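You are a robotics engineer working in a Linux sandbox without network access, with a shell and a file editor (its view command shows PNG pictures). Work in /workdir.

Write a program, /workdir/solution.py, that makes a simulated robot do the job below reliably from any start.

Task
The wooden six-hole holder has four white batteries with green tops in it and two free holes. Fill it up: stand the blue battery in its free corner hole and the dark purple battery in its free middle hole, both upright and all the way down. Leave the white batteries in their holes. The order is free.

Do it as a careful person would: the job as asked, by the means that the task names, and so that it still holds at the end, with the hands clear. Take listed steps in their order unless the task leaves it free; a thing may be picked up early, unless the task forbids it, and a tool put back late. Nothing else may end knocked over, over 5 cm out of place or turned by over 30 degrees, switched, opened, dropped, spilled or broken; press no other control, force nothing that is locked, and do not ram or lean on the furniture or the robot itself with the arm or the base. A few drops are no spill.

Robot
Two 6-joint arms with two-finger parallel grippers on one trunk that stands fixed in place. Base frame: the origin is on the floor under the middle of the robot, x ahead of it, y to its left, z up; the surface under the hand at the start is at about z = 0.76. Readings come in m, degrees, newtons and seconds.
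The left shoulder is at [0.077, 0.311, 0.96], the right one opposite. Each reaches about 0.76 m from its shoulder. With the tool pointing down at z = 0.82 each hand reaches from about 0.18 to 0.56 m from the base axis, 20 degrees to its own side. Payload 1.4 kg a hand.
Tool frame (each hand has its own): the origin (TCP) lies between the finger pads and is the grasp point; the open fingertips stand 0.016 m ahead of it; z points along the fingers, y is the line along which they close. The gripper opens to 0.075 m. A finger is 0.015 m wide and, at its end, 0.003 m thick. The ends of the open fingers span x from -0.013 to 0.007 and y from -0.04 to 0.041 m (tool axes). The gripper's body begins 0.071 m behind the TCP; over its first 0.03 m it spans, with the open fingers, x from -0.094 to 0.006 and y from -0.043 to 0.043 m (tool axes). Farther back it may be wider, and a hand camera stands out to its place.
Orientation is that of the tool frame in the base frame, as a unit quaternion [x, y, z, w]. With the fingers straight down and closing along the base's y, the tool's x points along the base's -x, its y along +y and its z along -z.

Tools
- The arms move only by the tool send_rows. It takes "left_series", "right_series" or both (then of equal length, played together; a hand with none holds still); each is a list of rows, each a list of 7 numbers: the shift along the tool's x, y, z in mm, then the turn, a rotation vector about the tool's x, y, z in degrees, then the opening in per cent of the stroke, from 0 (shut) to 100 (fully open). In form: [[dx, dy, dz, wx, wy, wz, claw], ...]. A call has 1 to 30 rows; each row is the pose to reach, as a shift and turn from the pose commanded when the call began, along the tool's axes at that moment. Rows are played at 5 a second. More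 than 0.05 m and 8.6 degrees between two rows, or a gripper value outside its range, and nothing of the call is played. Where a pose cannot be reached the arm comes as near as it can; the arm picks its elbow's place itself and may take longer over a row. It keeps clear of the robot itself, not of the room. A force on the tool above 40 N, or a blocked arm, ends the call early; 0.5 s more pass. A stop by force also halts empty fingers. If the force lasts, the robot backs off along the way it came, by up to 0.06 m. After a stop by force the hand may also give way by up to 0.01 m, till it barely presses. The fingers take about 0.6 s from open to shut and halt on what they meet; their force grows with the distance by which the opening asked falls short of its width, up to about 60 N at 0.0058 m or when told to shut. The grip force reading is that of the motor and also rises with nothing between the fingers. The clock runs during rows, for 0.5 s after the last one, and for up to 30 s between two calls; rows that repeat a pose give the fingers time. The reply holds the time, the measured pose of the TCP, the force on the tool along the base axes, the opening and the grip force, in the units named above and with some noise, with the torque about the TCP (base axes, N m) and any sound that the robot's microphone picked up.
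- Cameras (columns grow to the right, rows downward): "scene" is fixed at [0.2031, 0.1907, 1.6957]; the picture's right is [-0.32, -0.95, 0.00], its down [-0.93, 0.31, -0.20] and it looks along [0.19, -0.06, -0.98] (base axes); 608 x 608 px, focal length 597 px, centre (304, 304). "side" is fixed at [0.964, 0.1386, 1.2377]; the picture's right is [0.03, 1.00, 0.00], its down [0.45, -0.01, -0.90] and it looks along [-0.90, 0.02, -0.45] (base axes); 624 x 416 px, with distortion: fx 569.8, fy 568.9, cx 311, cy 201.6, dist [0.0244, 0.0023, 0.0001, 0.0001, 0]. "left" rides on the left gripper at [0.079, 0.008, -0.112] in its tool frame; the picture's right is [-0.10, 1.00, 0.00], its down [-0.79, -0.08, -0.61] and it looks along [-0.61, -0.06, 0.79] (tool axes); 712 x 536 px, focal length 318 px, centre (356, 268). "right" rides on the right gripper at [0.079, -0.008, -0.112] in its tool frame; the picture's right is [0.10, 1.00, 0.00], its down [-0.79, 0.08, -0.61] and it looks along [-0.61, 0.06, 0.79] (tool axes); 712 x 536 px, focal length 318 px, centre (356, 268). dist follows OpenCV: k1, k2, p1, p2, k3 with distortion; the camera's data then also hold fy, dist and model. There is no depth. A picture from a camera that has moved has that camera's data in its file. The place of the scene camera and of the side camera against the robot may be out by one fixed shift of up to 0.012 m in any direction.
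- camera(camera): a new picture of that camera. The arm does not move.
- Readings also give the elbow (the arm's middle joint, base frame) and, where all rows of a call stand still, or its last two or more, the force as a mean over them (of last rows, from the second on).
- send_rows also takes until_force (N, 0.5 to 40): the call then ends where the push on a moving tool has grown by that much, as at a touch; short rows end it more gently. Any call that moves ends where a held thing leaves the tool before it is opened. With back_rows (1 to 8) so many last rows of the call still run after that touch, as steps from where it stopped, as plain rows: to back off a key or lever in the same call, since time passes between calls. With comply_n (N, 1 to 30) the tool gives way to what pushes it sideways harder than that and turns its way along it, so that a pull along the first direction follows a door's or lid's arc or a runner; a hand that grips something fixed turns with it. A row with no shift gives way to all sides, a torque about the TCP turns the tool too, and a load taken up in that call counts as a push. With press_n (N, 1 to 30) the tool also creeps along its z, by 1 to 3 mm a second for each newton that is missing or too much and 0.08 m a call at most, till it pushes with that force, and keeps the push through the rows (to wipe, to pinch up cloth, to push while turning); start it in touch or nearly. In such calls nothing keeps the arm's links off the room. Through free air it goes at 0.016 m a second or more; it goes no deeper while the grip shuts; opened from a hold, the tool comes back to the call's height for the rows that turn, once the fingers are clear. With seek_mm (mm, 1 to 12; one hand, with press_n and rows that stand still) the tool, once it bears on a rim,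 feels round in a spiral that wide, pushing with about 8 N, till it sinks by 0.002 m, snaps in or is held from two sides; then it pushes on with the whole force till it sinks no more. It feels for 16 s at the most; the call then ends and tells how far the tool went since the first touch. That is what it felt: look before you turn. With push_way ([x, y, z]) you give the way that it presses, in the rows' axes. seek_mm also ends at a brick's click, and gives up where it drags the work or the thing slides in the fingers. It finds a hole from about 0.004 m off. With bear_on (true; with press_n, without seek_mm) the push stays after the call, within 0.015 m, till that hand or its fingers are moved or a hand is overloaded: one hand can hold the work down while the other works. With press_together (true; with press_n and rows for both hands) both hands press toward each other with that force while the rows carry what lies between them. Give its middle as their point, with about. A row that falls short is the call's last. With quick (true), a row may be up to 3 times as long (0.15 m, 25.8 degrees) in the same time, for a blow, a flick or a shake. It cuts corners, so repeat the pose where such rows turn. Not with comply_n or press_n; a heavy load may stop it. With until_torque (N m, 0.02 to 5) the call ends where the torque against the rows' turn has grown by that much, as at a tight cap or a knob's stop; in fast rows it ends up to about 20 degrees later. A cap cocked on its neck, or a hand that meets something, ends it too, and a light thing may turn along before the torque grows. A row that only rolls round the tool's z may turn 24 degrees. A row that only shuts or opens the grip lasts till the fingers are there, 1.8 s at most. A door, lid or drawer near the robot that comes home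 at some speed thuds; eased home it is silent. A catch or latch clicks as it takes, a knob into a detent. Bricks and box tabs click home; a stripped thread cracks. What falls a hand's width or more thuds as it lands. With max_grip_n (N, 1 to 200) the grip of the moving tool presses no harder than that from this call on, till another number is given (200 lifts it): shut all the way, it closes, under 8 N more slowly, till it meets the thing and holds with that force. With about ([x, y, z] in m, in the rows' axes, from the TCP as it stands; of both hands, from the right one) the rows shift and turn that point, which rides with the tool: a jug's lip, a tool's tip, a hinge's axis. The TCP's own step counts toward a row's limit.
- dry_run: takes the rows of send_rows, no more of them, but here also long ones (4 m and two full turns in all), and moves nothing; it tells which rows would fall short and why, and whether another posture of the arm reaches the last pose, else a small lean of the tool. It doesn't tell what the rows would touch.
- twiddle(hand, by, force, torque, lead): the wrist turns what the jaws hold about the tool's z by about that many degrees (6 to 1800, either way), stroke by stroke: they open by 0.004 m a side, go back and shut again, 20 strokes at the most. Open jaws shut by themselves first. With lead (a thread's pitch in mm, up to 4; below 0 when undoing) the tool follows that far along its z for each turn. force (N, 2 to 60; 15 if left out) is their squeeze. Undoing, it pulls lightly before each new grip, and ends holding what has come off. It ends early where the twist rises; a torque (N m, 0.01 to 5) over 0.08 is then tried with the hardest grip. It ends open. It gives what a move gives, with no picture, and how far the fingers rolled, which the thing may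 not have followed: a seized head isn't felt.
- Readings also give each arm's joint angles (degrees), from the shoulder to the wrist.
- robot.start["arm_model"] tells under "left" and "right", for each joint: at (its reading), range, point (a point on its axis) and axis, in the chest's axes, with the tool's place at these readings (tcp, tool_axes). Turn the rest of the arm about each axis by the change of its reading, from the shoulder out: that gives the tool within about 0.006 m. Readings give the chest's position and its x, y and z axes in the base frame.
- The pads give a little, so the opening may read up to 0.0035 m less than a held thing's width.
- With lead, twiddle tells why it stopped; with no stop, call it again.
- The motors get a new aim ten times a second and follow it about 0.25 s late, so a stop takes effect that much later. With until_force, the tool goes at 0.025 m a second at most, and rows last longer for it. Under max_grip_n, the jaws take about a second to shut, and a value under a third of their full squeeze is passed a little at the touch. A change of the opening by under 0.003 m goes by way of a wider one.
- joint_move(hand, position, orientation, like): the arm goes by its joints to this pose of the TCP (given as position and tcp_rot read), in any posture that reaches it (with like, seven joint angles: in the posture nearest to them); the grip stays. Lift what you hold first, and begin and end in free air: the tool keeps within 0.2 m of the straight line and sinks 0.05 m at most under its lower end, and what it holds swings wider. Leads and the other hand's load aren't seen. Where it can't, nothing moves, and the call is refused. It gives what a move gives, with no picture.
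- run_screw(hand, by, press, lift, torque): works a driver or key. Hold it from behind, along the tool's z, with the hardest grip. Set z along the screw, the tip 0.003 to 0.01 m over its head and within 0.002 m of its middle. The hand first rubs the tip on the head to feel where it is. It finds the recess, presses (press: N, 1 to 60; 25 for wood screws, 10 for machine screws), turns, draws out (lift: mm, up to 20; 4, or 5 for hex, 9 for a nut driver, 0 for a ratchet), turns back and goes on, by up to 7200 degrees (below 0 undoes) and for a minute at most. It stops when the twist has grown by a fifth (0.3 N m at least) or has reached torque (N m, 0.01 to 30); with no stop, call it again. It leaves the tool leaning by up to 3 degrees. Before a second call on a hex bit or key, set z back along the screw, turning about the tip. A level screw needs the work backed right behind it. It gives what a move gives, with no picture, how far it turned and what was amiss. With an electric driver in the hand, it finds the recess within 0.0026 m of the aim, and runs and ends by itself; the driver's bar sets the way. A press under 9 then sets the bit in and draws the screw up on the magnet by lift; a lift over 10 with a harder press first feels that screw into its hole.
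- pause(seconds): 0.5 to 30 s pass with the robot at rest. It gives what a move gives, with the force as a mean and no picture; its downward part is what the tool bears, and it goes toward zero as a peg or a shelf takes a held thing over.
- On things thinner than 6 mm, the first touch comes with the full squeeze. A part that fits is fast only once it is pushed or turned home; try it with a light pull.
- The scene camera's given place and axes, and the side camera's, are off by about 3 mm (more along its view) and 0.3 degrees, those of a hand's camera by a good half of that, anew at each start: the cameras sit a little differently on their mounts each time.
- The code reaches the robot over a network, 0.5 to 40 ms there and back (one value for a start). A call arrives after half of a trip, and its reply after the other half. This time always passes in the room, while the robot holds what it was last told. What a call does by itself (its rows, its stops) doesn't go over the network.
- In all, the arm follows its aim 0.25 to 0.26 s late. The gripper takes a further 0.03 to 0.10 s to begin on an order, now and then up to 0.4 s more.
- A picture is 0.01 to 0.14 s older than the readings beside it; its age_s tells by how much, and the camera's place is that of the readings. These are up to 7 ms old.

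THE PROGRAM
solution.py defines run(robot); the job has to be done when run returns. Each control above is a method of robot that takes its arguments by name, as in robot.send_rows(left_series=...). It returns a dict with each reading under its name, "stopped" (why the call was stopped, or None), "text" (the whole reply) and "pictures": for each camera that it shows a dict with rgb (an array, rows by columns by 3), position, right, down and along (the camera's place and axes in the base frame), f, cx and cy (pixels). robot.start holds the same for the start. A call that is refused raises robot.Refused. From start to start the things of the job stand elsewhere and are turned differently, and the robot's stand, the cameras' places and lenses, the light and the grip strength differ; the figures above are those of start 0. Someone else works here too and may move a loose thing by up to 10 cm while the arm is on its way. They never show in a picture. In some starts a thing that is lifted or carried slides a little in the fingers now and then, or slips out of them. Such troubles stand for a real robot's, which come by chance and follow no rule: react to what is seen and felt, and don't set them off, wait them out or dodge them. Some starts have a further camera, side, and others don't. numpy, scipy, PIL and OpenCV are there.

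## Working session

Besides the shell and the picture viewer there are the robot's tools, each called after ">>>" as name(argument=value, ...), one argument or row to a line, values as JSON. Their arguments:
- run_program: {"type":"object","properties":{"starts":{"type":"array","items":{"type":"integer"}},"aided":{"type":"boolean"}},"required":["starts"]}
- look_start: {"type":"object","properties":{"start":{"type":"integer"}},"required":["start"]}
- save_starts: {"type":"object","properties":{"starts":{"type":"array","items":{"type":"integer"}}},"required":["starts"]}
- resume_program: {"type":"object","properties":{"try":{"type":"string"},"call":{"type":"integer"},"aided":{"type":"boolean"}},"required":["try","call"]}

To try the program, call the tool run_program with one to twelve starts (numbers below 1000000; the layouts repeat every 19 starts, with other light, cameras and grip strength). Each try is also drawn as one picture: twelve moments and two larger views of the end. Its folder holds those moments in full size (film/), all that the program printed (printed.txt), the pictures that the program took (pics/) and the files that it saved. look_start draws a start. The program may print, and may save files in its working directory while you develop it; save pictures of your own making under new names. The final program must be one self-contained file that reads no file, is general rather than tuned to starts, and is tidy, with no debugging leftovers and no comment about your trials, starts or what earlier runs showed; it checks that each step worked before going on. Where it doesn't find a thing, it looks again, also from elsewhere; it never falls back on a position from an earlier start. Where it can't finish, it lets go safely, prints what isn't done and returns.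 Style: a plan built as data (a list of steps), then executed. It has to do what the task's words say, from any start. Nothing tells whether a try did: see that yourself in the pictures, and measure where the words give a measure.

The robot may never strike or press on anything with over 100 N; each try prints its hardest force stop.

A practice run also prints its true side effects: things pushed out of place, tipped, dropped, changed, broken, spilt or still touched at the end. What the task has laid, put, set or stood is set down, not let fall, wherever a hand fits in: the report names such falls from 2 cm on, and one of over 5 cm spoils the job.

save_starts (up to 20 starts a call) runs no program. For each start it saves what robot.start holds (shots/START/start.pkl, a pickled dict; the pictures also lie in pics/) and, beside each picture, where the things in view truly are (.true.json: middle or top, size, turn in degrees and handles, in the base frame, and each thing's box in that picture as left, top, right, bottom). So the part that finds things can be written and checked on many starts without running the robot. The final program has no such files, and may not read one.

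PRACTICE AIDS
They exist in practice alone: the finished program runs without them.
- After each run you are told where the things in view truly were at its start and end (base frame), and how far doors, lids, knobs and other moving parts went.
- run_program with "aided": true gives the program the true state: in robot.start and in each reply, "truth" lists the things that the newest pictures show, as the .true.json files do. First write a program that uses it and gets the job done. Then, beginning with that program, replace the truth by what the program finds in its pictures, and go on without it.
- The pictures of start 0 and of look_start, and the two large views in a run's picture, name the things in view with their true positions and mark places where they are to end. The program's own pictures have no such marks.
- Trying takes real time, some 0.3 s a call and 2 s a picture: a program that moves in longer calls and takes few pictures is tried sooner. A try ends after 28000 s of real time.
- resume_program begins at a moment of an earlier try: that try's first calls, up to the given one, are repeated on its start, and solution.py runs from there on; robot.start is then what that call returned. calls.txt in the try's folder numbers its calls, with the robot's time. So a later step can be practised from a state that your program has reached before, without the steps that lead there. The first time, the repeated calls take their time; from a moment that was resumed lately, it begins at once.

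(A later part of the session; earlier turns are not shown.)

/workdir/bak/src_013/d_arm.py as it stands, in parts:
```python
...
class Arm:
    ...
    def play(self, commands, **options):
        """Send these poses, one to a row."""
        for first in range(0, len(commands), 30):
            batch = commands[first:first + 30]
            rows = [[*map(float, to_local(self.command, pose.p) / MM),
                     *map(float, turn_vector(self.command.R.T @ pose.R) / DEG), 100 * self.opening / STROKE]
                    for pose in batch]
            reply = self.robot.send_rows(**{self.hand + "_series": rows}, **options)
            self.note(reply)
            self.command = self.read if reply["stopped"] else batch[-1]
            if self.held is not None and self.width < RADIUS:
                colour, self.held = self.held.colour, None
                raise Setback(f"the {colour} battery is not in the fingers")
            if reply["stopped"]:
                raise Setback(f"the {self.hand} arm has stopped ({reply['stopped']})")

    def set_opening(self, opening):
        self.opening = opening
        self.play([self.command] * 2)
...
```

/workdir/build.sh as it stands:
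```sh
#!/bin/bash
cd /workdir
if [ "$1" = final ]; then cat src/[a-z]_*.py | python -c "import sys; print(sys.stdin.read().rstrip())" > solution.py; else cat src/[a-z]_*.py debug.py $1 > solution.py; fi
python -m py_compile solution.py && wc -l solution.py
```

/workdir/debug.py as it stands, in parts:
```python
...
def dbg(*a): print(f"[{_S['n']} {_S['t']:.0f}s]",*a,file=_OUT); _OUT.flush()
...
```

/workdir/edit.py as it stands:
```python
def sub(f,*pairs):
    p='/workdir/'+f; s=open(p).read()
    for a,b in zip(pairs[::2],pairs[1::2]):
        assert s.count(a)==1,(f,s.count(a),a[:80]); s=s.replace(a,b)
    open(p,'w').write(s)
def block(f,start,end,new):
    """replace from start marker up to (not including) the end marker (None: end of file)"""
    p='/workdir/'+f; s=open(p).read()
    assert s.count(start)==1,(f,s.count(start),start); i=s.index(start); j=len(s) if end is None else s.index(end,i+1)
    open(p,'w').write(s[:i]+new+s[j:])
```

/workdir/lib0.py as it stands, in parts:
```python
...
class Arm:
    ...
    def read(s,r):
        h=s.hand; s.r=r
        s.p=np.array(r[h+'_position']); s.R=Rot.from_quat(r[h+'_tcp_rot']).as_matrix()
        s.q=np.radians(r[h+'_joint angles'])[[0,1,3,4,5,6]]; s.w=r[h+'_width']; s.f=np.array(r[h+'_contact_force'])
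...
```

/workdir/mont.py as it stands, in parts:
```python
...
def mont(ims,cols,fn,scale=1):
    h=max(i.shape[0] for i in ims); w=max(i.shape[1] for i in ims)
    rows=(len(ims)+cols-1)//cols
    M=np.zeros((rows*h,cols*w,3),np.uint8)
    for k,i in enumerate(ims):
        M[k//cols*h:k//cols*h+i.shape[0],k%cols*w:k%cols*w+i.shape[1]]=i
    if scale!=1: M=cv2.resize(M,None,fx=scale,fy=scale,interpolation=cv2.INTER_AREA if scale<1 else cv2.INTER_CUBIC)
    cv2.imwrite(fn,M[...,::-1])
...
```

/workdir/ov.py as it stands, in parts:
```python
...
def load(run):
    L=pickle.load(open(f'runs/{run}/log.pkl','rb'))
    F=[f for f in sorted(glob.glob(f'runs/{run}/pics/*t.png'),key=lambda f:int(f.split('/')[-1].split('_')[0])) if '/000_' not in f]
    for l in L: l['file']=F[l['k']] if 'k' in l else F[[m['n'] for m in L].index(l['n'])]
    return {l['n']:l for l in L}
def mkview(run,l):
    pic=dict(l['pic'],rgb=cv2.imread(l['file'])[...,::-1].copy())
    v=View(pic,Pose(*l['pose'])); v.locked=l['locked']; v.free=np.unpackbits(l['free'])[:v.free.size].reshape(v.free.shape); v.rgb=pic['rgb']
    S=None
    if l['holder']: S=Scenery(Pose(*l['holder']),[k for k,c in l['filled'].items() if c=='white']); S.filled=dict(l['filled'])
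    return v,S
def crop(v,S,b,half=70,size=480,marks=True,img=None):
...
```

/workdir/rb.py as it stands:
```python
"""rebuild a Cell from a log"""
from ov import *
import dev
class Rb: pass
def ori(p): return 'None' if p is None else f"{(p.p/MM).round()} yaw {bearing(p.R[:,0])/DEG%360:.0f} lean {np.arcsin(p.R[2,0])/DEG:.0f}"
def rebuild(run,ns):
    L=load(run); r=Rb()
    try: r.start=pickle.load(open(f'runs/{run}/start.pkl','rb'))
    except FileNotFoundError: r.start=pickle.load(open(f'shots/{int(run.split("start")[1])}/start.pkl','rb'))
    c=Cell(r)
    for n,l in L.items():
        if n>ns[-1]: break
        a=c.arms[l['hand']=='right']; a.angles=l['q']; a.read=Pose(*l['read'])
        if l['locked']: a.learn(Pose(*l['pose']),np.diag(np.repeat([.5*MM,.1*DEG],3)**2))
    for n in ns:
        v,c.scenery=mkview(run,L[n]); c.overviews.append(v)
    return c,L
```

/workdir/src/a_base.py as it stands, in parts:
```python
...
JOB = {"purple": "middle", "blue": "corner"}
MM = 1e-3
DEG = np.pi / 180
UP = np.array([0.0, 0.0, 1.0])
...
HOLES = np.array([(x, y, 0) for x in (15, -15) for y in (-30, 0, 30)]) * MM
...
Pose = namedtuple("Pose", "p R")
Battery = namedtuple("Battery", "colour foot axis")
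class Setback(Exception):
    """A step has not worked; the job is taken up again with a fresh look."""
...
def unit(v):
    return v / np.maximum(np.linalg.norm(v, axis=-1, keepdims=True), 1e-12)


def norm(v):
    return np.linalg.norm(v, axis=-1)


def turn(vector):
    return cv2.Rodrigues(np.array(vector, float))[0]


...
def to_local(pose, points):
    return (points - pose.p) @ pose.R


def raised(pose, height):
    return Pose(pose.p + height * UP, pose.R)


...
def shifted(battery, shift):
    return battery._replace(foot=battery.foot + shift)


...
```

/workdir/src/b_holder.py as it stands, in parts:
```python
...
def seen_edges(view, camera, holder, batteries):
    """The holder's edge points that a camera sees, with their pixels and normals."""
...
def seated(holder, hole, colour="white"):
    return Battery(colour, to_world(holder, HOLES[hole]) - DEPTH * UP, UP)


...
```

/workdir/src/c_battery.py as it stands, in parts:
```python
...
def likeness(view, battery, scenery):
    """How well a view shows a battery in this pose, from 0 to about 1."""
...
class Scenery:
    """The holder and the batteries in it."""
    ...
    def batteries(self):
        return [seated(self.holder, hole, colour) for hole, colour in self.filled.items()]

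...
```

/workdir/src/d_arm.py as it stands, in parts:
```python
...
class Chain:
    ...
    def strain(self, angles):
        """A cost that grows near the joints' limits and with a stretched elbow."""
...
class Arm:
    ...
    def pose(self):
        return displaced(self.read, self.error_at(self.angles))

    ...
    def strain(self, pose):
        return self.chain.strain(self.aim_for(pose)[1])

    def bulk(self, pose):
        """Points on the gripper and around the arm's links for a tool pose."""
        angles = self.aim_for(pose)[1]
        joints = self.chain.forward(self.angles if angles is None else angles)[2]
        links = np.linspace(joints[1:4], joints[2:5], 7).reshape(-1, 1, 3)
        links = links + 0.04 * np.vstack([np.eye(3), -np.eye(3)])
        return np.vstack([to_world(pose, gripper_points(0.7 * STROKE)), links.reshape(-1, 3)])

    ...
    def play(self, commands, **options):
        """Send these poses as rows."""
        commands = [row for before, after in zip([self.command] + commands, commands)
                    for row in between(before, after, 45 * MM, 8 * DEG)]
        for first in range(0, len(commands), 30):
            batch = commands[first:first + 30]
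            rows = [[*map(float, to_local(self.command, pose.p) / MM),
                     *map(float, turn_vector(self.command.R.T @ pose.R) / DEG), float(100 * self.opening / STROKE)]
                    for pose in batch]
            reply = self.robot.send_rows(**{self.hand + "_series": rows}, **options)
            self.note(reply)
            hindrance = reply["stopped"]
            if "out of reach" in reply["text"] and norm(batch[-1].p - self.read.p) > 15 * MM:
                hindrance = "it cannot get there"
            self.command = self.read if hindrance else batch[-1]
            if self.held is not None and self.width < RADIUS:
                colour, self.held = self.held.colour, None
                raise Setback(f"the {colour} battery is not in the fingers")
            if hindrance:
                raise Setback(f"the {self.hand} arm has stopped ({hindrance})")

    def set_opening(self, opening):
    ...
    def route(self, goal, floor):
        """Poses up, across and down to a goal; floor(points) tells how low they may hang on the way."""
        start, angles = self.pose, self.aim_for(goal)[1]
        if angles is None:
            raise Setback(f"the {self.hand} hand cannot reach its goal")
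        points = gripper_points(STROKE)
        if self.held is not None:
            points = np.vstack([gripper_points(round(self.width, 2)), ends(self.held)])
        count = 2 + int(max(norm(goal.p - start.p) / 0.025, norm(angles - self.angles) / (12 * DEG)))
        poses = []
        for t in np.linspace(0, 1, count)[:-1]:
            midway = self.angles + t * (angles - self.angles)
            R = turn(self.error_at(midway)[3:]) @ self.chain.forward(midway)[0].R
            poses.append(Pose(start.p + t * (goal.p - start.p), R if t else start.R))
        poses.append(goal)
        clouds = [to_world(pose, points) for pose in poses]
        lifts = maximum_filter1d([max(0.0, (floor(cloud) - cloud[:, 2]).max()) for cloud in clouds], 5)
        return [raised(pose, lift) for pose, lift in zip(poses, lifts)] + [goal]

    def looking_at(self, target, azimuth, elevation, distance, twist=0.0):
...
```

```bash
cd /workdir; sed 's/  */ /g' runs/018_start20/dbg.txt | cut -c1-240 | grep -E "^\[(8[3-9]|9[01]|18[2-4]|18[89]|190|20[4-6]|28[4-7]) " | grep -v "look\|SURVEY"; echo;  sed 's/  */ /g' runs/018_start21/dbg.txt | cut -c1-240 | grep -E "^\[(12[2-4]|17[2-6]) " | grep -v "look\|SURVEY"
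```

```text
[83 145s] mv r 2 [ 0. 0. 0. 0. 0. 0. 50.3] {} -> [409. -50.3 784.7] F [-4.7 -4.3 -0.1] w 37.8 
[84 148s] mv r 10 [ 7.9 0.2 -55.5 0.6 -0.6 0.1 50.3] {} -> [406.7 -52.5 827.3] F [ 1. -0.5 -2.9] w 37.8 
[84 148s] STEP pick_up purple
[84 148s] grip 3.9 left [427.7 -47.7 777. ] yaw 248 lean 31 0.0405 cpu 0.6
[85 150s] mv r 17 [253.3 -56.6 -98.7 -12.4 -38. 36.4 100. ] {} -> [406.3 -52.9 868.4] F [ 0.7 -0.2 -3. ] w 74.9 
[85 150s] NOTE ['right hand out of reach, approached as far as the arm can: row 2 (row 2: joint 4 at its end (1 is at the shoulder); short by 0.009 m and 0.0 degrees)']
[85 150s] SETBACK the right arm has stopped (it cannot get there)
[86 150s] mv r 14 [157. 118.4 -75. 2. -38.9 27.2 100. ] {} -> [406. -53.2 870.9] F [ 4. 2.6 -1. ] w 74.9 
[86 150s] NOTE ['right hand out of reach, approached as far as the arm can: row 1 (row 1: joint 4 at its end (1 is at the shoulder); short by 0.021 m and 1.0 degrees)']
[86 150s] SETBACK the right arm has stopped (it cannot get there)
[87 154s] mv l 14 [ 65. 64.4 -18.2 -14.6 3.5 -57. 100. ] {} -> [255.9 161.5 976.2] F [-2.1 1.5 -2. ] w 74.7 
[90 157s] mv r 17 [ 78.6 44.3 -81.7 -2.7 -18.4 52.6 100. ] {} -> [405.2 -53.5 878.5] F [5.6 4.8 0.2] w 74.9 
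[90 157s] NOTE ['right hand out of reach, approached as far as the arm can: row 1 (row 1: joint 4 at its end (1 is at the shoulder); short by 0.02 m and 1.0 degrees)']
[90 157s] SETBACK the right arm has stopped (it cannot get there)
[91 160s] mv l 14 [-78.9 31.9 67.1 -8.7 19.7 -23.7 100. ] {} -> [338. 120.4 966.2] F [-4. 2.2 -1.9] w 74.7 
[91 160s] NOTE ['left hand out of reach, approached as far as the arm can: row 11 (row 11: the arm would meet the other arm; short by 0.007 m and 2.0 degrees)']
[91 160s] SETBACK the left arm has stopped (it cannot get there)
[182 321s] grip 5.1 left [431.7 45.5 776.9] yaw 213 lean 31 0.0465 cpu 0.4
[182 321s] STEP pick_up blue
[182 321s] grip 5.1 left [431.7 45.5 776.9] yaw 213 lean 31 0.0465 cpu 0.4
[183 329s] mv r 23 [ -6.1 -5.4 32.8 -25.2 8.9 -74.2 100. ] {} -> [ 263.2 -130. 946.1] F [-2.6 -0.9 -2.6] w 74.5 
[183 329s] watcher [ 281.7 -143.5 947. ] yaw 305 lean -15 cam-spot [ -79.3 -269. 268.5] goal [431.7 45.5 801.9] yaw 213 lean 31 cpu 0.9
[184 334s] mv l 30 [-76. 36.4 234.7 -0.7 50.1 -80.2 100. ] {} -> [423.1 57.4 907.7] F [-11.1 2.4 -2.7] w 74.9 
[184 334s] NOTE ['left hand out of reach, approached as far as the arm can: row 24 (row 24: joint 4 at its end (1 is at the shoulder); short by 0.006 m and 2.0 degrees)']
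[184 334s] SETBACK the left arm has stopped (it cannot get there)
[188 345s] grip 5.2 left [432.1 45.6 777.1] yaw 213 lean 31 0.0465 cpu 0.4
[188 345s] STEP pick_up blue
[188 345s] grip 5.2 left [432.1 45.6 777.1] yaw 213 lean 31 0.0465 cpu 0.4
[189 353s] mv r 23 [ -6.4 -5.1 32.5 -25.4 8.8 -74.4 100. ] {} -> [ 265. -131.6 948.7] F [-2.6 -0.9 -1.1] w 74.5 
[189 353s] watcher [ 283.4 -145. 949.6] yaw 305 lean -15 cam-spot [ -78.4 -271.1 270.6] goal [432.1 45.6 802.1] yaw 213 lean 31 cpu 0.8
[190 358s] mv l 29 [-86.3 49. 259.1 -0.2 45.9 -79. 100. ] {} -> [422.1 54.9 903.4] F [-9.5 2.1 -3.9] w 74.9 
[190 358s] NOTE ['left hand out of reach, approached as far as the arm can: row 22 (row 22: joint 4 at its end (1 is at the shoulder); short by 0.007 m and 2.0 degrees)']
[190 358s] SETBACK the left arm has stopped (it cannot get there)
[204 401s] grip 8.4 left [431.7 44.9 777. ] yaw 212 lean 31 0.0465 cpu 0.9
[204 401s] STEP pick_up blue
[204 401s] grip 7.7 left [431.7 44.9 777. ] yaw 212 lean 31 0.031 cpu 0.6
[205 411s] mv r 10 [-18.9 -85.1 27.1 -17.4 9.9 14.4 100. ] {} -> [ 387.9 -171.8 933.9] F [-4.9 0.3 -0.9] w 74.5 
[205 411s] watcher [ 403.6 -184. 930.8] yaw 187 lean 4 cam-spot [ -77.3 -270. 273. ] goal [431.7 44.9 802. ] yaw 212 lean 31 cpu 0.7
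[206 414s] mv l 21 [-55.1 -30.2 153.2 9.1 36.6 -51.8 100. ] {} -> [419.6 56.8 923.1] F [ 4. -2.2 -0.3] w 74.9 
[206 414s] NOTE ['left hand out of reach, approached as far as the arm can: row 12 (row 12: joint 4 at its end (1 is at the shoulder); short by 0.005 m and 2.0 degrees)']
[206 414s] SETBACK the left arm has stopped (it cannot get there)
[284 659s] grip 12.8 left [431.7 45.4 776.8] yaw 217 lean 31 0.0495 cpu 1.2
[284 659s] STEP pick_up blue
[284 659s] grip 11.8 left [431.7 45.4 776.8] yaw 217 lean 31 0.0495 cpu 0.9
[285 678s] mv r 30 [ 16.1 -14.8 -34.4 -14.5 -13.4 -113.8 100. ] {} -> [ 256. -178.8 1014.7] F [2. 1.8 0.4] w 74.5 
[286 679s] mv r 2 [ 0. 0. 0. 0. 0. 0. 100.] {} -> [ 256. -178.8 1014.7] F [1.7 1.5 1.2] w 74.5 
[286 679s] watcher [ 275.4 -193.6 1015.7] yaw 305 lean -15 cam-spot [ -88. -320. 337.2] goal [431.7 45.4 801.8] yaw 217 lean 31 cpu 0.8
[287 683s] mv l 25 [-136.6 -102. 178.3 9.8 33.1 -46.2 100. ] {} -> [430.5 51.3 893.2] F [-10.4 4. -3.2] w 74.9 
[287 683s] NOTE ['left hand out of reach, approached as far as the arm can: row 20 (row 20: joint 4 at its end (1 is at the shoulder); short by 0.013 m and 3.0 degrees)']
[287 683s] SETBACK the left arm has stopped (it cannot get there)

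[122 235s] grip 3.0 left [417.9 78.7 777.6] yaw 230 lean 31 0.0435 cpu 0.6
[122 235s] STEP pick_up blue
[122 235s] grip 3.0 left [417.9 78.7 777.6] yaw 230 lean 31 0.0435 cpu 0.7
[123 245s] mv r 21 [ 27.6 10.6 58.5 -24.5 -5.2 -75.3 100. ] {} -> [ 256.2 -144.5 924.2] F [-0.7 0.2 2.1] w 74.9 
[123 245s] watcher [ 269.3 -143.3 917.4] yaw 309 lean -23 cam-spot [ -82.1 -317.5 219.7] goal [417.9 78.7 802.6] yaw 230 lean 31 cpu 0.8
[124 250s] mv l 28 [-99.8 52.8 189.3 3.5 46.6 -99.4 100. ] {} -> [400.1 78.6 902.1] F [-6.9 1. -0.9] w 74.9 
[124 250s] NOTE ['left hand out of reach, approached as far as the arm can: row 23 (row 23: joint 4 at its end (1 is at the shoulder); short by 0.009 m and 3.0 degrees)']
[124 250s] SETBACK the left arm has stopped (it cannot get there)
[172 394s] grip 7.0 left [418.6 78.4 777. ] yaw 230 lean 31 0.0435 cpu 1.0
[172 394s] STEP pick_up blue
[172 394s] grip 6.4 left [418.1 78.7 777. ] yaw 235 lean 31 0.031 cpu 0.7
[173 406s] mv r 16 [ 19.3 161.8 30.3 -4.5 -5.5 -44.9 100. ] {} -> [ 255.8 -147. 926.7] F [ 1.7 -0.1 1.1] w 74.9 
[173 406s] watcher [ 269.2 -145.9 919.1] yaw 309 lean -22 cam-spot [ -83.5 -320.2 222.6] goal [418.1 78.7 802. ] yaw 235 lean 31 cpu 0.8
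[174 413s] mv l 30 [ -41. -7.5 76.9 9.5 20.8 -115.1 100. ] {} -> [416.6 89.6 917.4] F [-1.9 -0.1 0.4] w 74.9 
[174 413s] NOTE ['left hand out of reach, approached as far as the arm can: row 28 (row 28: joint 4 at its end (1 is at the shoulder); short by 0.004 m and 4.0 degrees)']
[175 415s] mv l 11 [-31.7 -0.1 79.9 -1.7 3.5 -23.4 100. ] {} -> [420.3 69.3 834.5] F [-1.1 0.4 0.6] w 74.9 
```

View /workdir/runs/018_start20/film.png

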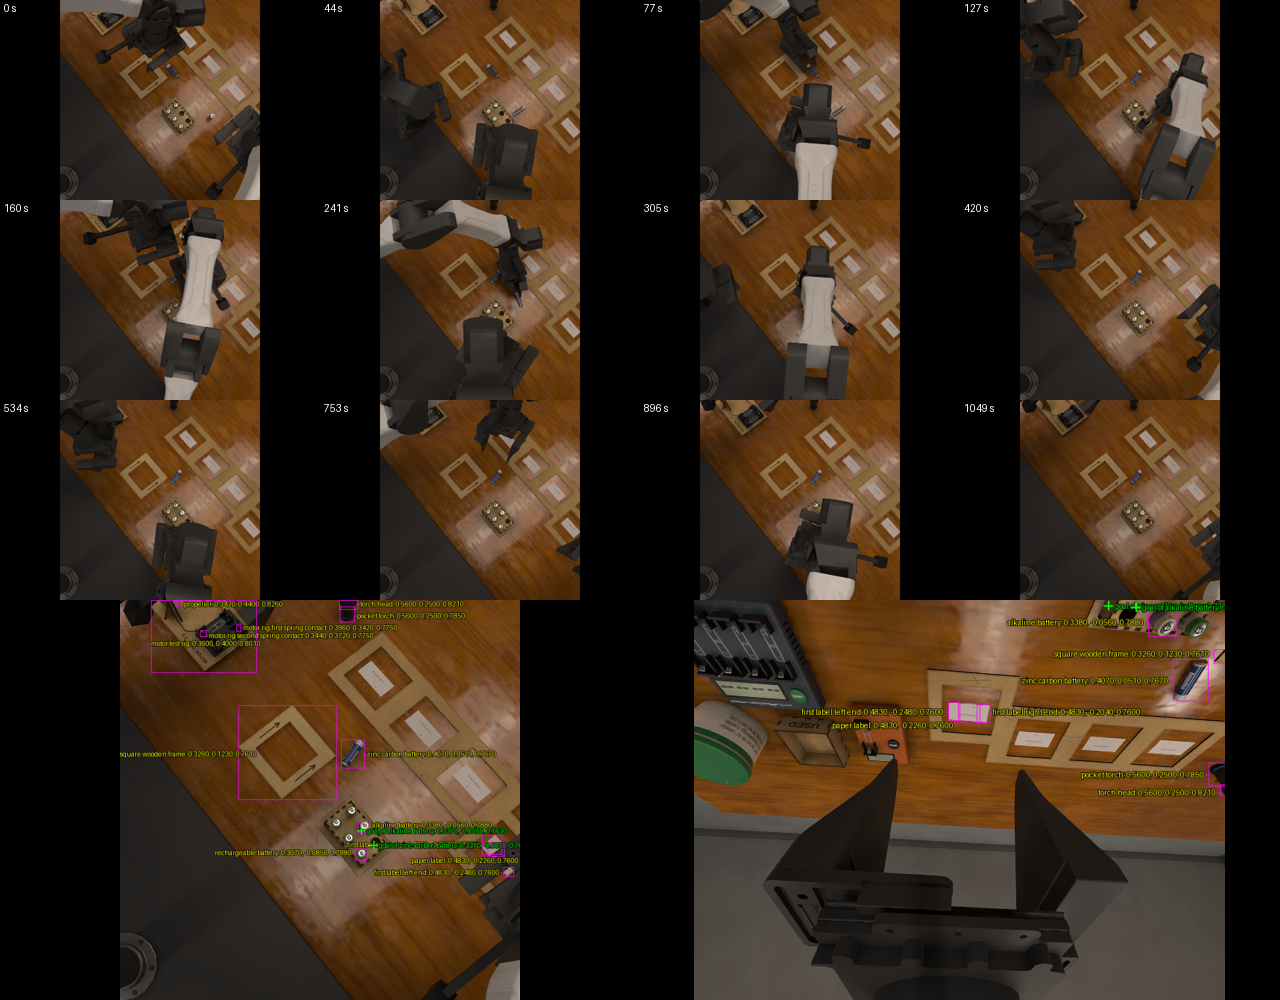

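```bash
cd /workdir; python - <<'E'
from edit import *
sub('src/d_arm.py','''        return [raised(pose, lift) for pose, lift in zip(poses, lifts)] + [goal]
''','''        return [self.eased(raised(pose, lift)) for pose, lift in zip(poses, lifts)] + [goal]
''','''    def bulk(self, pose):''','''    def eased(self, pose):
        """The pose, pitched as far as it takes to bring it within reach."""
        hinge = unit(np.cross(UP, pose.p - self.chain.points[0]))
        pitched = (Pose(pose.p, turn(pitch * DEG * hinge) @ pose.R) for pitch in sorted(range(-36, 37, 3), key=abs))
        return next((each for each in pitched if self.strain(each) < np.inf), pose)

    def bulk(self, pose):''',
'''            hindrance = reply["stopped"]
            if "out of reach" in reply["text"] and norm(batch[-1].p - self.read.p) > 15 * MM:
                hindrance = "it cannot get there"
            self.command = self.read if hindrance else batch[-1]
''','''            short = "out of reach" in reply["text"]
            self.command = self.read if reply["stopped"] or short else batch[-1]
''','''            if hindrance:
                raise Setback(f"the {self.hand} arm has stopped ({hindrance})")
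''','''            if reply["stopped"]:
                raise Setback(f"the {self.hand} arm was halted ({reply['stopped']})")
            if short and norm(batch[-1].p - self.read.p) > 15 * MM:
                raise Setback(f"the {self.hand} arm has fallen short of its goal")
''')
E
./build.sh; cat t27.py; cat dev.py | head -30; grep -h -B3 "29.3\] {}" runs/01[2-8]*/dbg.txt | grep foot-mouth | sed 's/.*foot-mouth//' | tr -d '[]' | awk '{printf "%s ", $3}'
```

```text
1704 solution.py
"""replay all surveys of the given runs"""
from rb import *
import re
for d in sorted(sum([glob.glob(f'runs/{p}*') for p in sys.argv[1:]],[])):
    run=d[5:]; out=[]
    for line in open(d+'/dbg.txt'):
        if 'SURVEY' in line:
            n=int(line[1:].split()[0]); c,L=rebuild(run,[n-1,n])
            if any(w<.02 for _,w in L[n]['tools']): continue
            S=c.scenery; t=time.time(); sure=c.locate(); t=time.time()-t
            s=f"{n}:{'' if sure else 'UNSURE'}"
            done=[k for k in JOB if k not in c.still_to_do()]; full=dict(S.filled)
            for col in JOB:
                S.filled={h:k for h,k in full.items() if k!=col}; b=seated(S.holder,S.holes[JOB[col]],col)
                dn,pr=(sum(likeness(v,shifted(b,z*UP),S) for v in c.overviews) for z in (0,6*MM))
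                if col in done or dn>.03: s+=f" {col[0].upper() if col in done else col[0]}{dn:.2f}/{pr:.2f}"
            S.filled=full
            for b in c.loose.values():
                T=L[n]['truth']; e=''
                if T: H=Pose(np.array(T['H']['centre'])+15*MM*UP,turn((T['H']['yaw']-90)*DEG*UP)); e='e%.0f'%(norm(along(b,25*MM)-to_world(S.holder,to_local(H,np.array(T[b.colour]['centre']))))/MM)
                s+=f" {b.colour[0]}({','.join('%.1f'%evidence(v,b,S) for v in c.overviews)}){e}"
            out.append(s)
    print(run[4:],*out)
import glob,pickle,time,sys
for f in sorted(glob.glob('/workdir/src/[a-y]_*.py')): exec(compile(open(f).read(),f,'exec'))
from mont import mont
np.set_printoptions(suppress=True,linewidth=200)
def campose(p): return Pose(np.array(p['position']),Rotation.from_matrix(np.column_stack([p['right'],p['down'],p['along']])).as_matrix())
-26.5 -27.6 -26.9 -27.8 -26.3 -27.6 -26.3 -27.4 -26.8 -27.5 -26.6 -27.8 -26.6 -27.4 -26.8 -27. -27.1 -26.7 -26.6 -27.6 -26.6 -27.2 -26.6 -26.8 -26.5 -26.8 -26.8 -26.7 -26.7 -27.3 -27.1 -26.8 -26.6 -27.3 -26.7 -27.4 -27.1 -27.4 -26.5 -28.3 -27. -27. -26.8 -27.5 -26.7 -27.7 -26.6 -27.8 -26.9 -27.7 -26.8 -26.4 -27.1 -26.2 -27.2 -27.4 -26.3 -26.7 
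```

```bash
cd /workdir; cat > t29.py <<'E'
from rb import *
rows={'seated':[], 'empty':[]}
for d in sorted(sum([glob.glob(f'runs/{p}*') for p in sys.argv[1:]],[])):
    run=d[5:]; L=load(run); seen=set()
    for line in open(d+'/dbg.txt'):
        if 'SURVEY' not in line: continue
        n=int(line[1:].split()[0]); ns=[k for k in (n-1,n) if k in L and L[k]['locked']]
        if len(ns)<2 or any(w<.02 for _,w in L[n]['tools']): continue
        T=L[n]['truth']
        if not T: continue
        key=tuple(np.round(T[c]['centre'],2).tolist()[0] for c in JOB if c in T)+tuple(np.round(L[n]['pose'][0],1))
        if key in seen: continue
        seen.add(key)
        V=[]
        for k in ns: v,S=mkview(run,L[k]); V.append(v)
        H=Pose(np.array(T['H']['centre'])+15*MM*UP,turn((T['H']['yaw']-90)*DEG*UP))
        true={c:c in T and norm(to_local(H,np.array(T[c]['centre']))-HOLES[S.holes[JOB[c]]])<5*MM for c in JOB}
        for col in JOB:
            S.filled={h:k for h,k in S.filled.items() if k=='white'}
            if col=='blue' and true['purple']: S.filled[S.holes['middle']]='purple'
            b=seated(S.holder,S.holes[JOB[col]],col)
            r=[sum(likeness(v,shifted(b,z*MM*UP),S) for v in V) for z in (0,6,12,27)]
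            rows['seated' if true[col] else 'empty'].append((run[4:],n,col,*np.round(r,2)))
s=rows['seated']; print(len(s),len(rows['empty']))
print('lowest down'); [print(*r) for r in sorted(s,key=lambda r:r[3])[:8]]
print('worst ratio'); [print(*r) for r in sorted(s,key=lambda r:r[3]/(r[4]+1e-3))[:8]]
print('empty'); [print(*r) for r in sorted(rows['empty'],key=lambda r:-r[3])[:6]]
E
python t29.py 012 013 016 017 018
```

```text
83 97
lowest down
start2 121 purple 0.17 0.05 0.05 0.02
start19 52 purple 0.21 0.13 0.11 0.06
start1 104 blue 0.31 0.2 0.15 0.1
start2 121 blue 0.33 0.25 0.17 0.12
start1 104 purple 0.37 0.24 0.17 0.11
start2 45 purple 0.4 0.24 0.18 0.07
start19 120 purple 0.4 0.23 0.2 0.05
start11 118 blue 0.42 0.37 0.25 0.08
worst ratio
start23 202 blue 1.01 1.06 0.67 0.42
start23 131 blue 1.22 1.18 0.77 0.37
start11 138 blue 0.46 0.42 0.26 0.09
start15 251 blue 0.95 0.86 0.56 0.2
start11 118 blue 0.42 0.37 0.25 0.08
start23 241 blue 0.84 0.74 0.54 0.32
start12 109 blue 0.52 0.44 0.26 0.1
start17 107 blue 0.98 0.83 0.56 0.2
empty
start1 4 purple 0.0 0.0 0.0 0.0
start1 4 blue 0.0 0.0 0.0 0.0
start2 45 blue 0.0 0.0 0.0 0.0
start3 4 purple 0.0 0.0 0.0 0.0
start3 4 blue 0.0 0.0 0.0 0.0
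start6 4 purple 0.0 0.0 0.0 0.0
```

```bash
cd /workdir; sed 's/  */ /g' runs/018_start22/dbg.txt | cut -c1-220 | grep -E "^\[(17[1-8]) "; python ov.py 018_start22 178 full; cp v/m.png v/m1.png; python - <<'E'
from rb import *
L=load('018_start23'); ims=[]
for n in (201,202,240,241):
    v,S=mkview('018_start23',L[n]); S.filled={h:k for h,k in S.filled.items() if k!='blue'}
    b=seated(S.holder,0,'blue'); ims.append(crop(v,S,b,size=400,half=60,marks=False))
for n in (201,202,240,241):
    v,S=mkview('018_start23',L[n]); S.filled={h:k for h,k in S.filled.items() if k!='blue'}
    b=seated(S.holder,0,'blue'); ims.append(crop(v,S,b,size=400,half=60,img=np.uint8(np.dstack([v.maps['blue']]*3)*200)))
mont(ims,4,'v/m.png')
E
```

```text
[171 306s] mv l 3 [ 1.5 0.9 4.2 0.1 -0.1 0.1 50. ] {'until_force': 16} -> [422.9 -49.8 808.2] F [-0.1 -0.6 1.4] w 38.0 
[172 307s] mv l 2 [0. 0. 0. 0. 0. 0. 0.] {} -> [422.6 -49.7 807.7] F [-1.9 1.5 2. ] w 12.9 
[172 307s] STEP insert blue
[173 311s] mv r 14 [ 38.8 -28.2 -33.5 9.7 7.4 44.2 100. ] {} -> [ 356.6 -303.4 1005.5] F [-3.5 1.6 -2. ] w 74.9 
[173 311s] watcher [ 339.5 -308.3 1005.9] yaw 211 lean -23 cam-spot [ -64.9 -310.5 235.2] goal [328.6 -86.6 834.9] yaw 90 lean -30 cpu 0.7
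[174 316s] mv l 19 [ 24.4 -76.4 -72.2 30.3 -0.4 52.5 0. ] {} -> [339.3 -83.3 857.9] F [1.3 0.2 1.7] w 12.9 
[175 316s] look l LOCK jump [-0.5 2.4 -2.7] [ 0.7 -0.2 0.3] err [-10.1 1.1 -3.6] [ 1. -0.8 0.3] foot-mouth [ 1.2 5.2 16.4]
[176 316s] look r LOCK jump [-0.6 -0. -0.4] [ 0.1 -0. 0. ] err [-17.7 -4.9 0.1] [-1.3 -3.2 -1. ] 
[176 316s] sight blue foot [329.8 -80.6 807.7] axis [-0.9 -0.7 57.3] ERR [-0.3 -0.6 -0.3] truetilt 1 held [24. 0.1 40. ] [-28.3 -0.3 -49.8]
[177 318s] mv l 7 [ 17.2 -7.2 10.6 -9.7 -16.1 5.3 0. ] {} -> [329.6 -75.1 840.5] F [-1.6 0.4 2.8] w 12.9 
[178 318s] look l free jump [0. 0. 0.] [0. 0. 0.] err [-8.7 0.3 -1.7] [ 0.3 -0.2 0.2] foot-mouth [ 1.3 -0.4 4.5]
[178 318s] SETBACK the holder is out of sight
```

View /workdir/v/m.png

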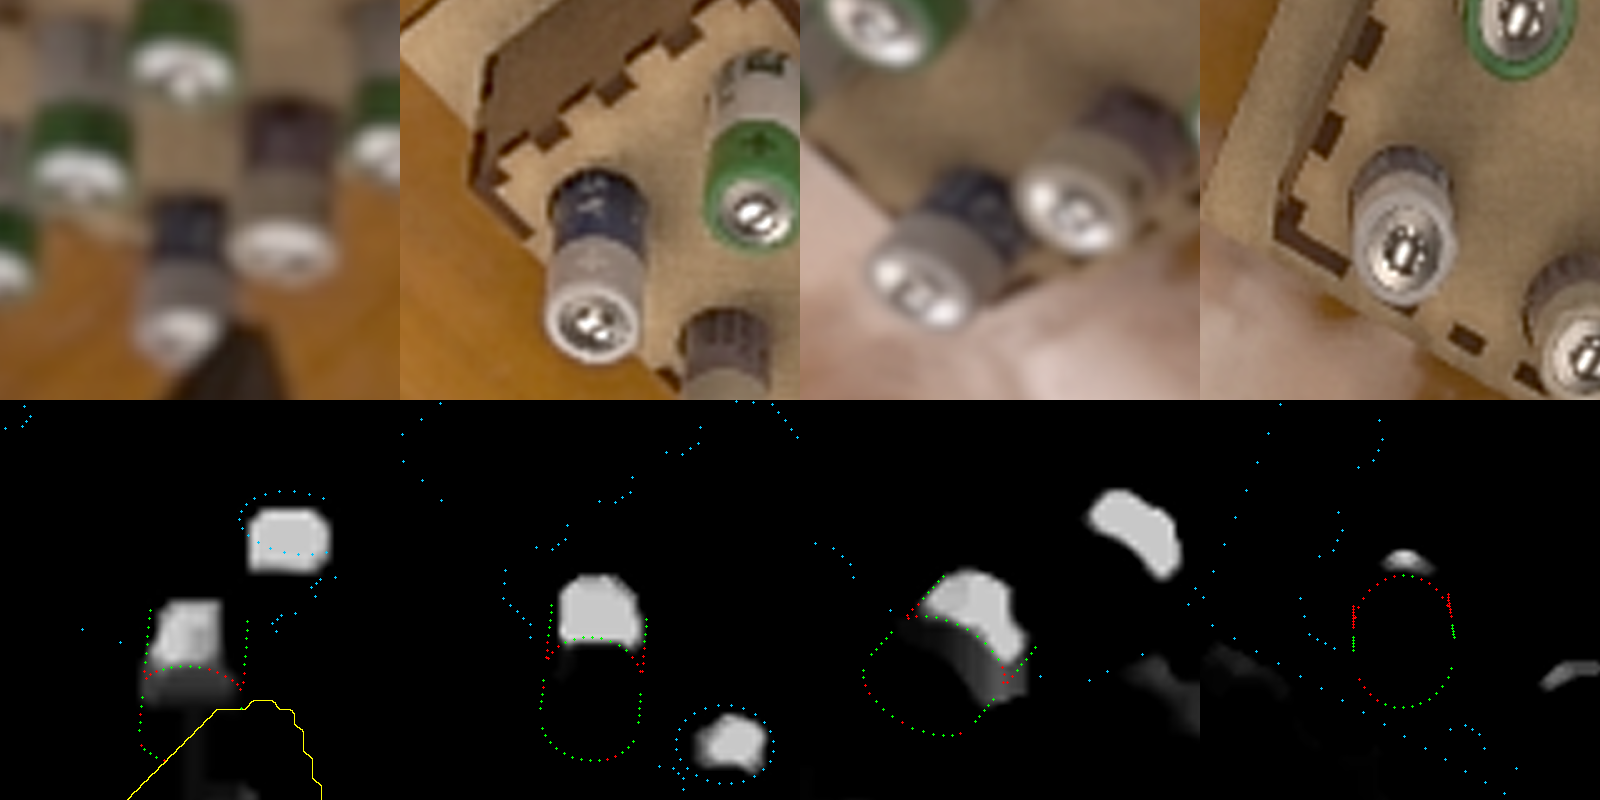

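View /workdir/v/m1.png

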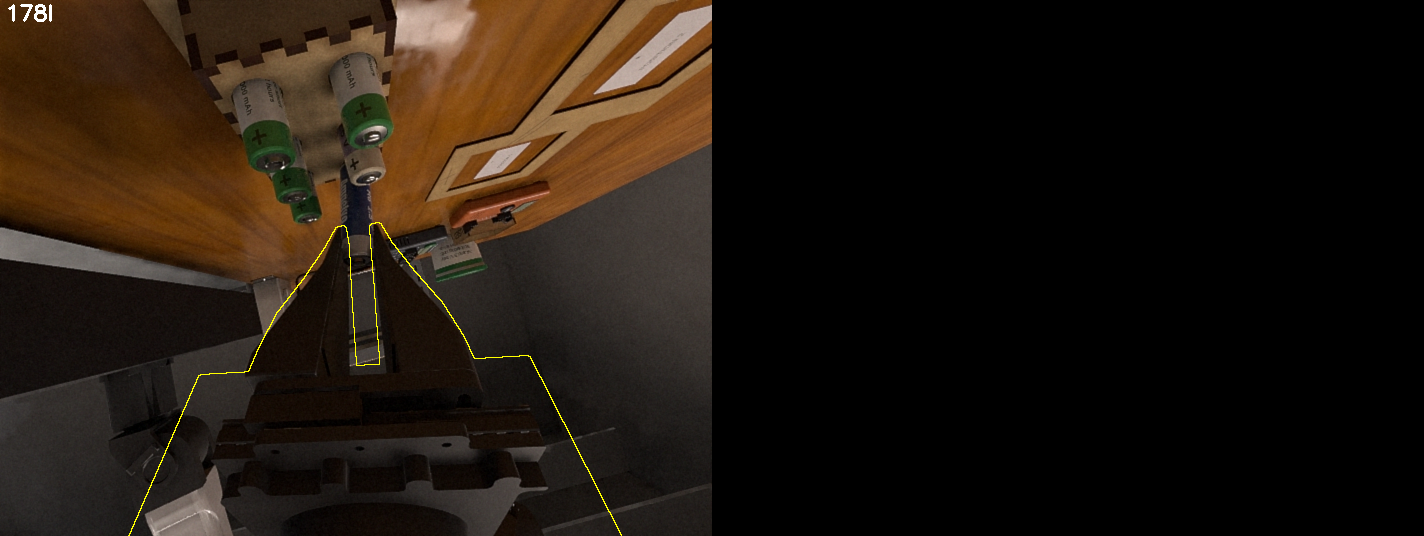

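```bash
cd /workdir; cat > t30.py <<'E'
from rb import *
rows=[]
class V0(View):
    def __init__(s,l):
        s.pose=Pose(*l['pose']); s.f=l['pic']['f']; s.centre=np.array([l['pic']['cx'],l['pic']['cy']])-.5; s.free=np.unpackbits(l['free'])[:536*712].reshape(536,712)
for d in sorted(sum([glob.glob(f'runs/{p}*') for p in sys.argv[1:]],[])):
    run=d[5:]; L=load(run); step=''
    for line in open(d+'/dbg.txt'):
        if 'STEP' in line: step=line.split()[3]
        if 'foot-mouth' in line and step=='insert':
            l=L[int(line[1:].split()[0])]
            try: v=V0(l)
            except ValueError: continue
            S=Scenery(Pose(*l['holder']),[k for k,c in l['filled'].items() if c=='white']); S.filled=dict(l['filled'])
            n=len(seen_edges(v,v.pose,S.holder,S.batteries()+[Battery(*g) for g in l['guess']])[0])
            rows.append((n,round(np.arcsin(unit(v.pose.p-S.holder.p)[2])/DEG),l['locked'],run,l['n'],ori(Pose(*l['tools'][l['hand']=='right'][0]))))
print(len(rows),np.percentile([r[0] for r in rows],[5,25,50,75]),np.percentile([r[1] for r in rows],[5,25,50,75]))
for r in sorted(rows)[:12]: print(*r)
print([r for r in rows if not r[2]])
E
python t30.py 016 017 018
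```

```text
154 [ 88. 103. 124. 148.] [30.65 41.25 52.   62.  ]
26 36 False 018_start22 181 [321. -74. 854.] yaw 80 lean -45
26 36 False 018_start22 183 [321. -74. 854.] yaw 80 lean -45
43 31 False 018_start22 178 [321. -75. 839.] yaw 80 lean -45
66 50 True 017_start15 243 [334. -85. 810.] yaw 270 lean 1
73 52 True 017_start15 241 [334. -85. 822.] yaw 270 lean 1
75 51 True 018_start22 175 [329. -82. 854.] yaw 90 lean -29
86 42 True 018_start22 197 [330. -87. 826.] yaw 164 lean -30
88 25 True 016_start14 105 [373. -77. 840.] yaw 138 lean -50
88 26 True 016_start7 97 [369. -83. 839.] yaw 137 lean -49
88 28 True 016_start14 110 [375. -80. 837.] yaw 137 lean -47
88 36 True 018_start22 199 [330. -87. 809.] yaw 165 lean -30
89 28 True 018_start23 221 [324. -94. 842.] yaw 139 lean -49
[(43, 31, False, '018_start22', 178, '[321. -75. 839.] yaw 80 lean -45'), (26, 36, False, '018_start22', 181, '[321. -74. 854.] yaw 80 lean -45'), (26, 36, False, '018_start22', 183, '[321. -74. 854.] yaw 80 lean -45')]
```

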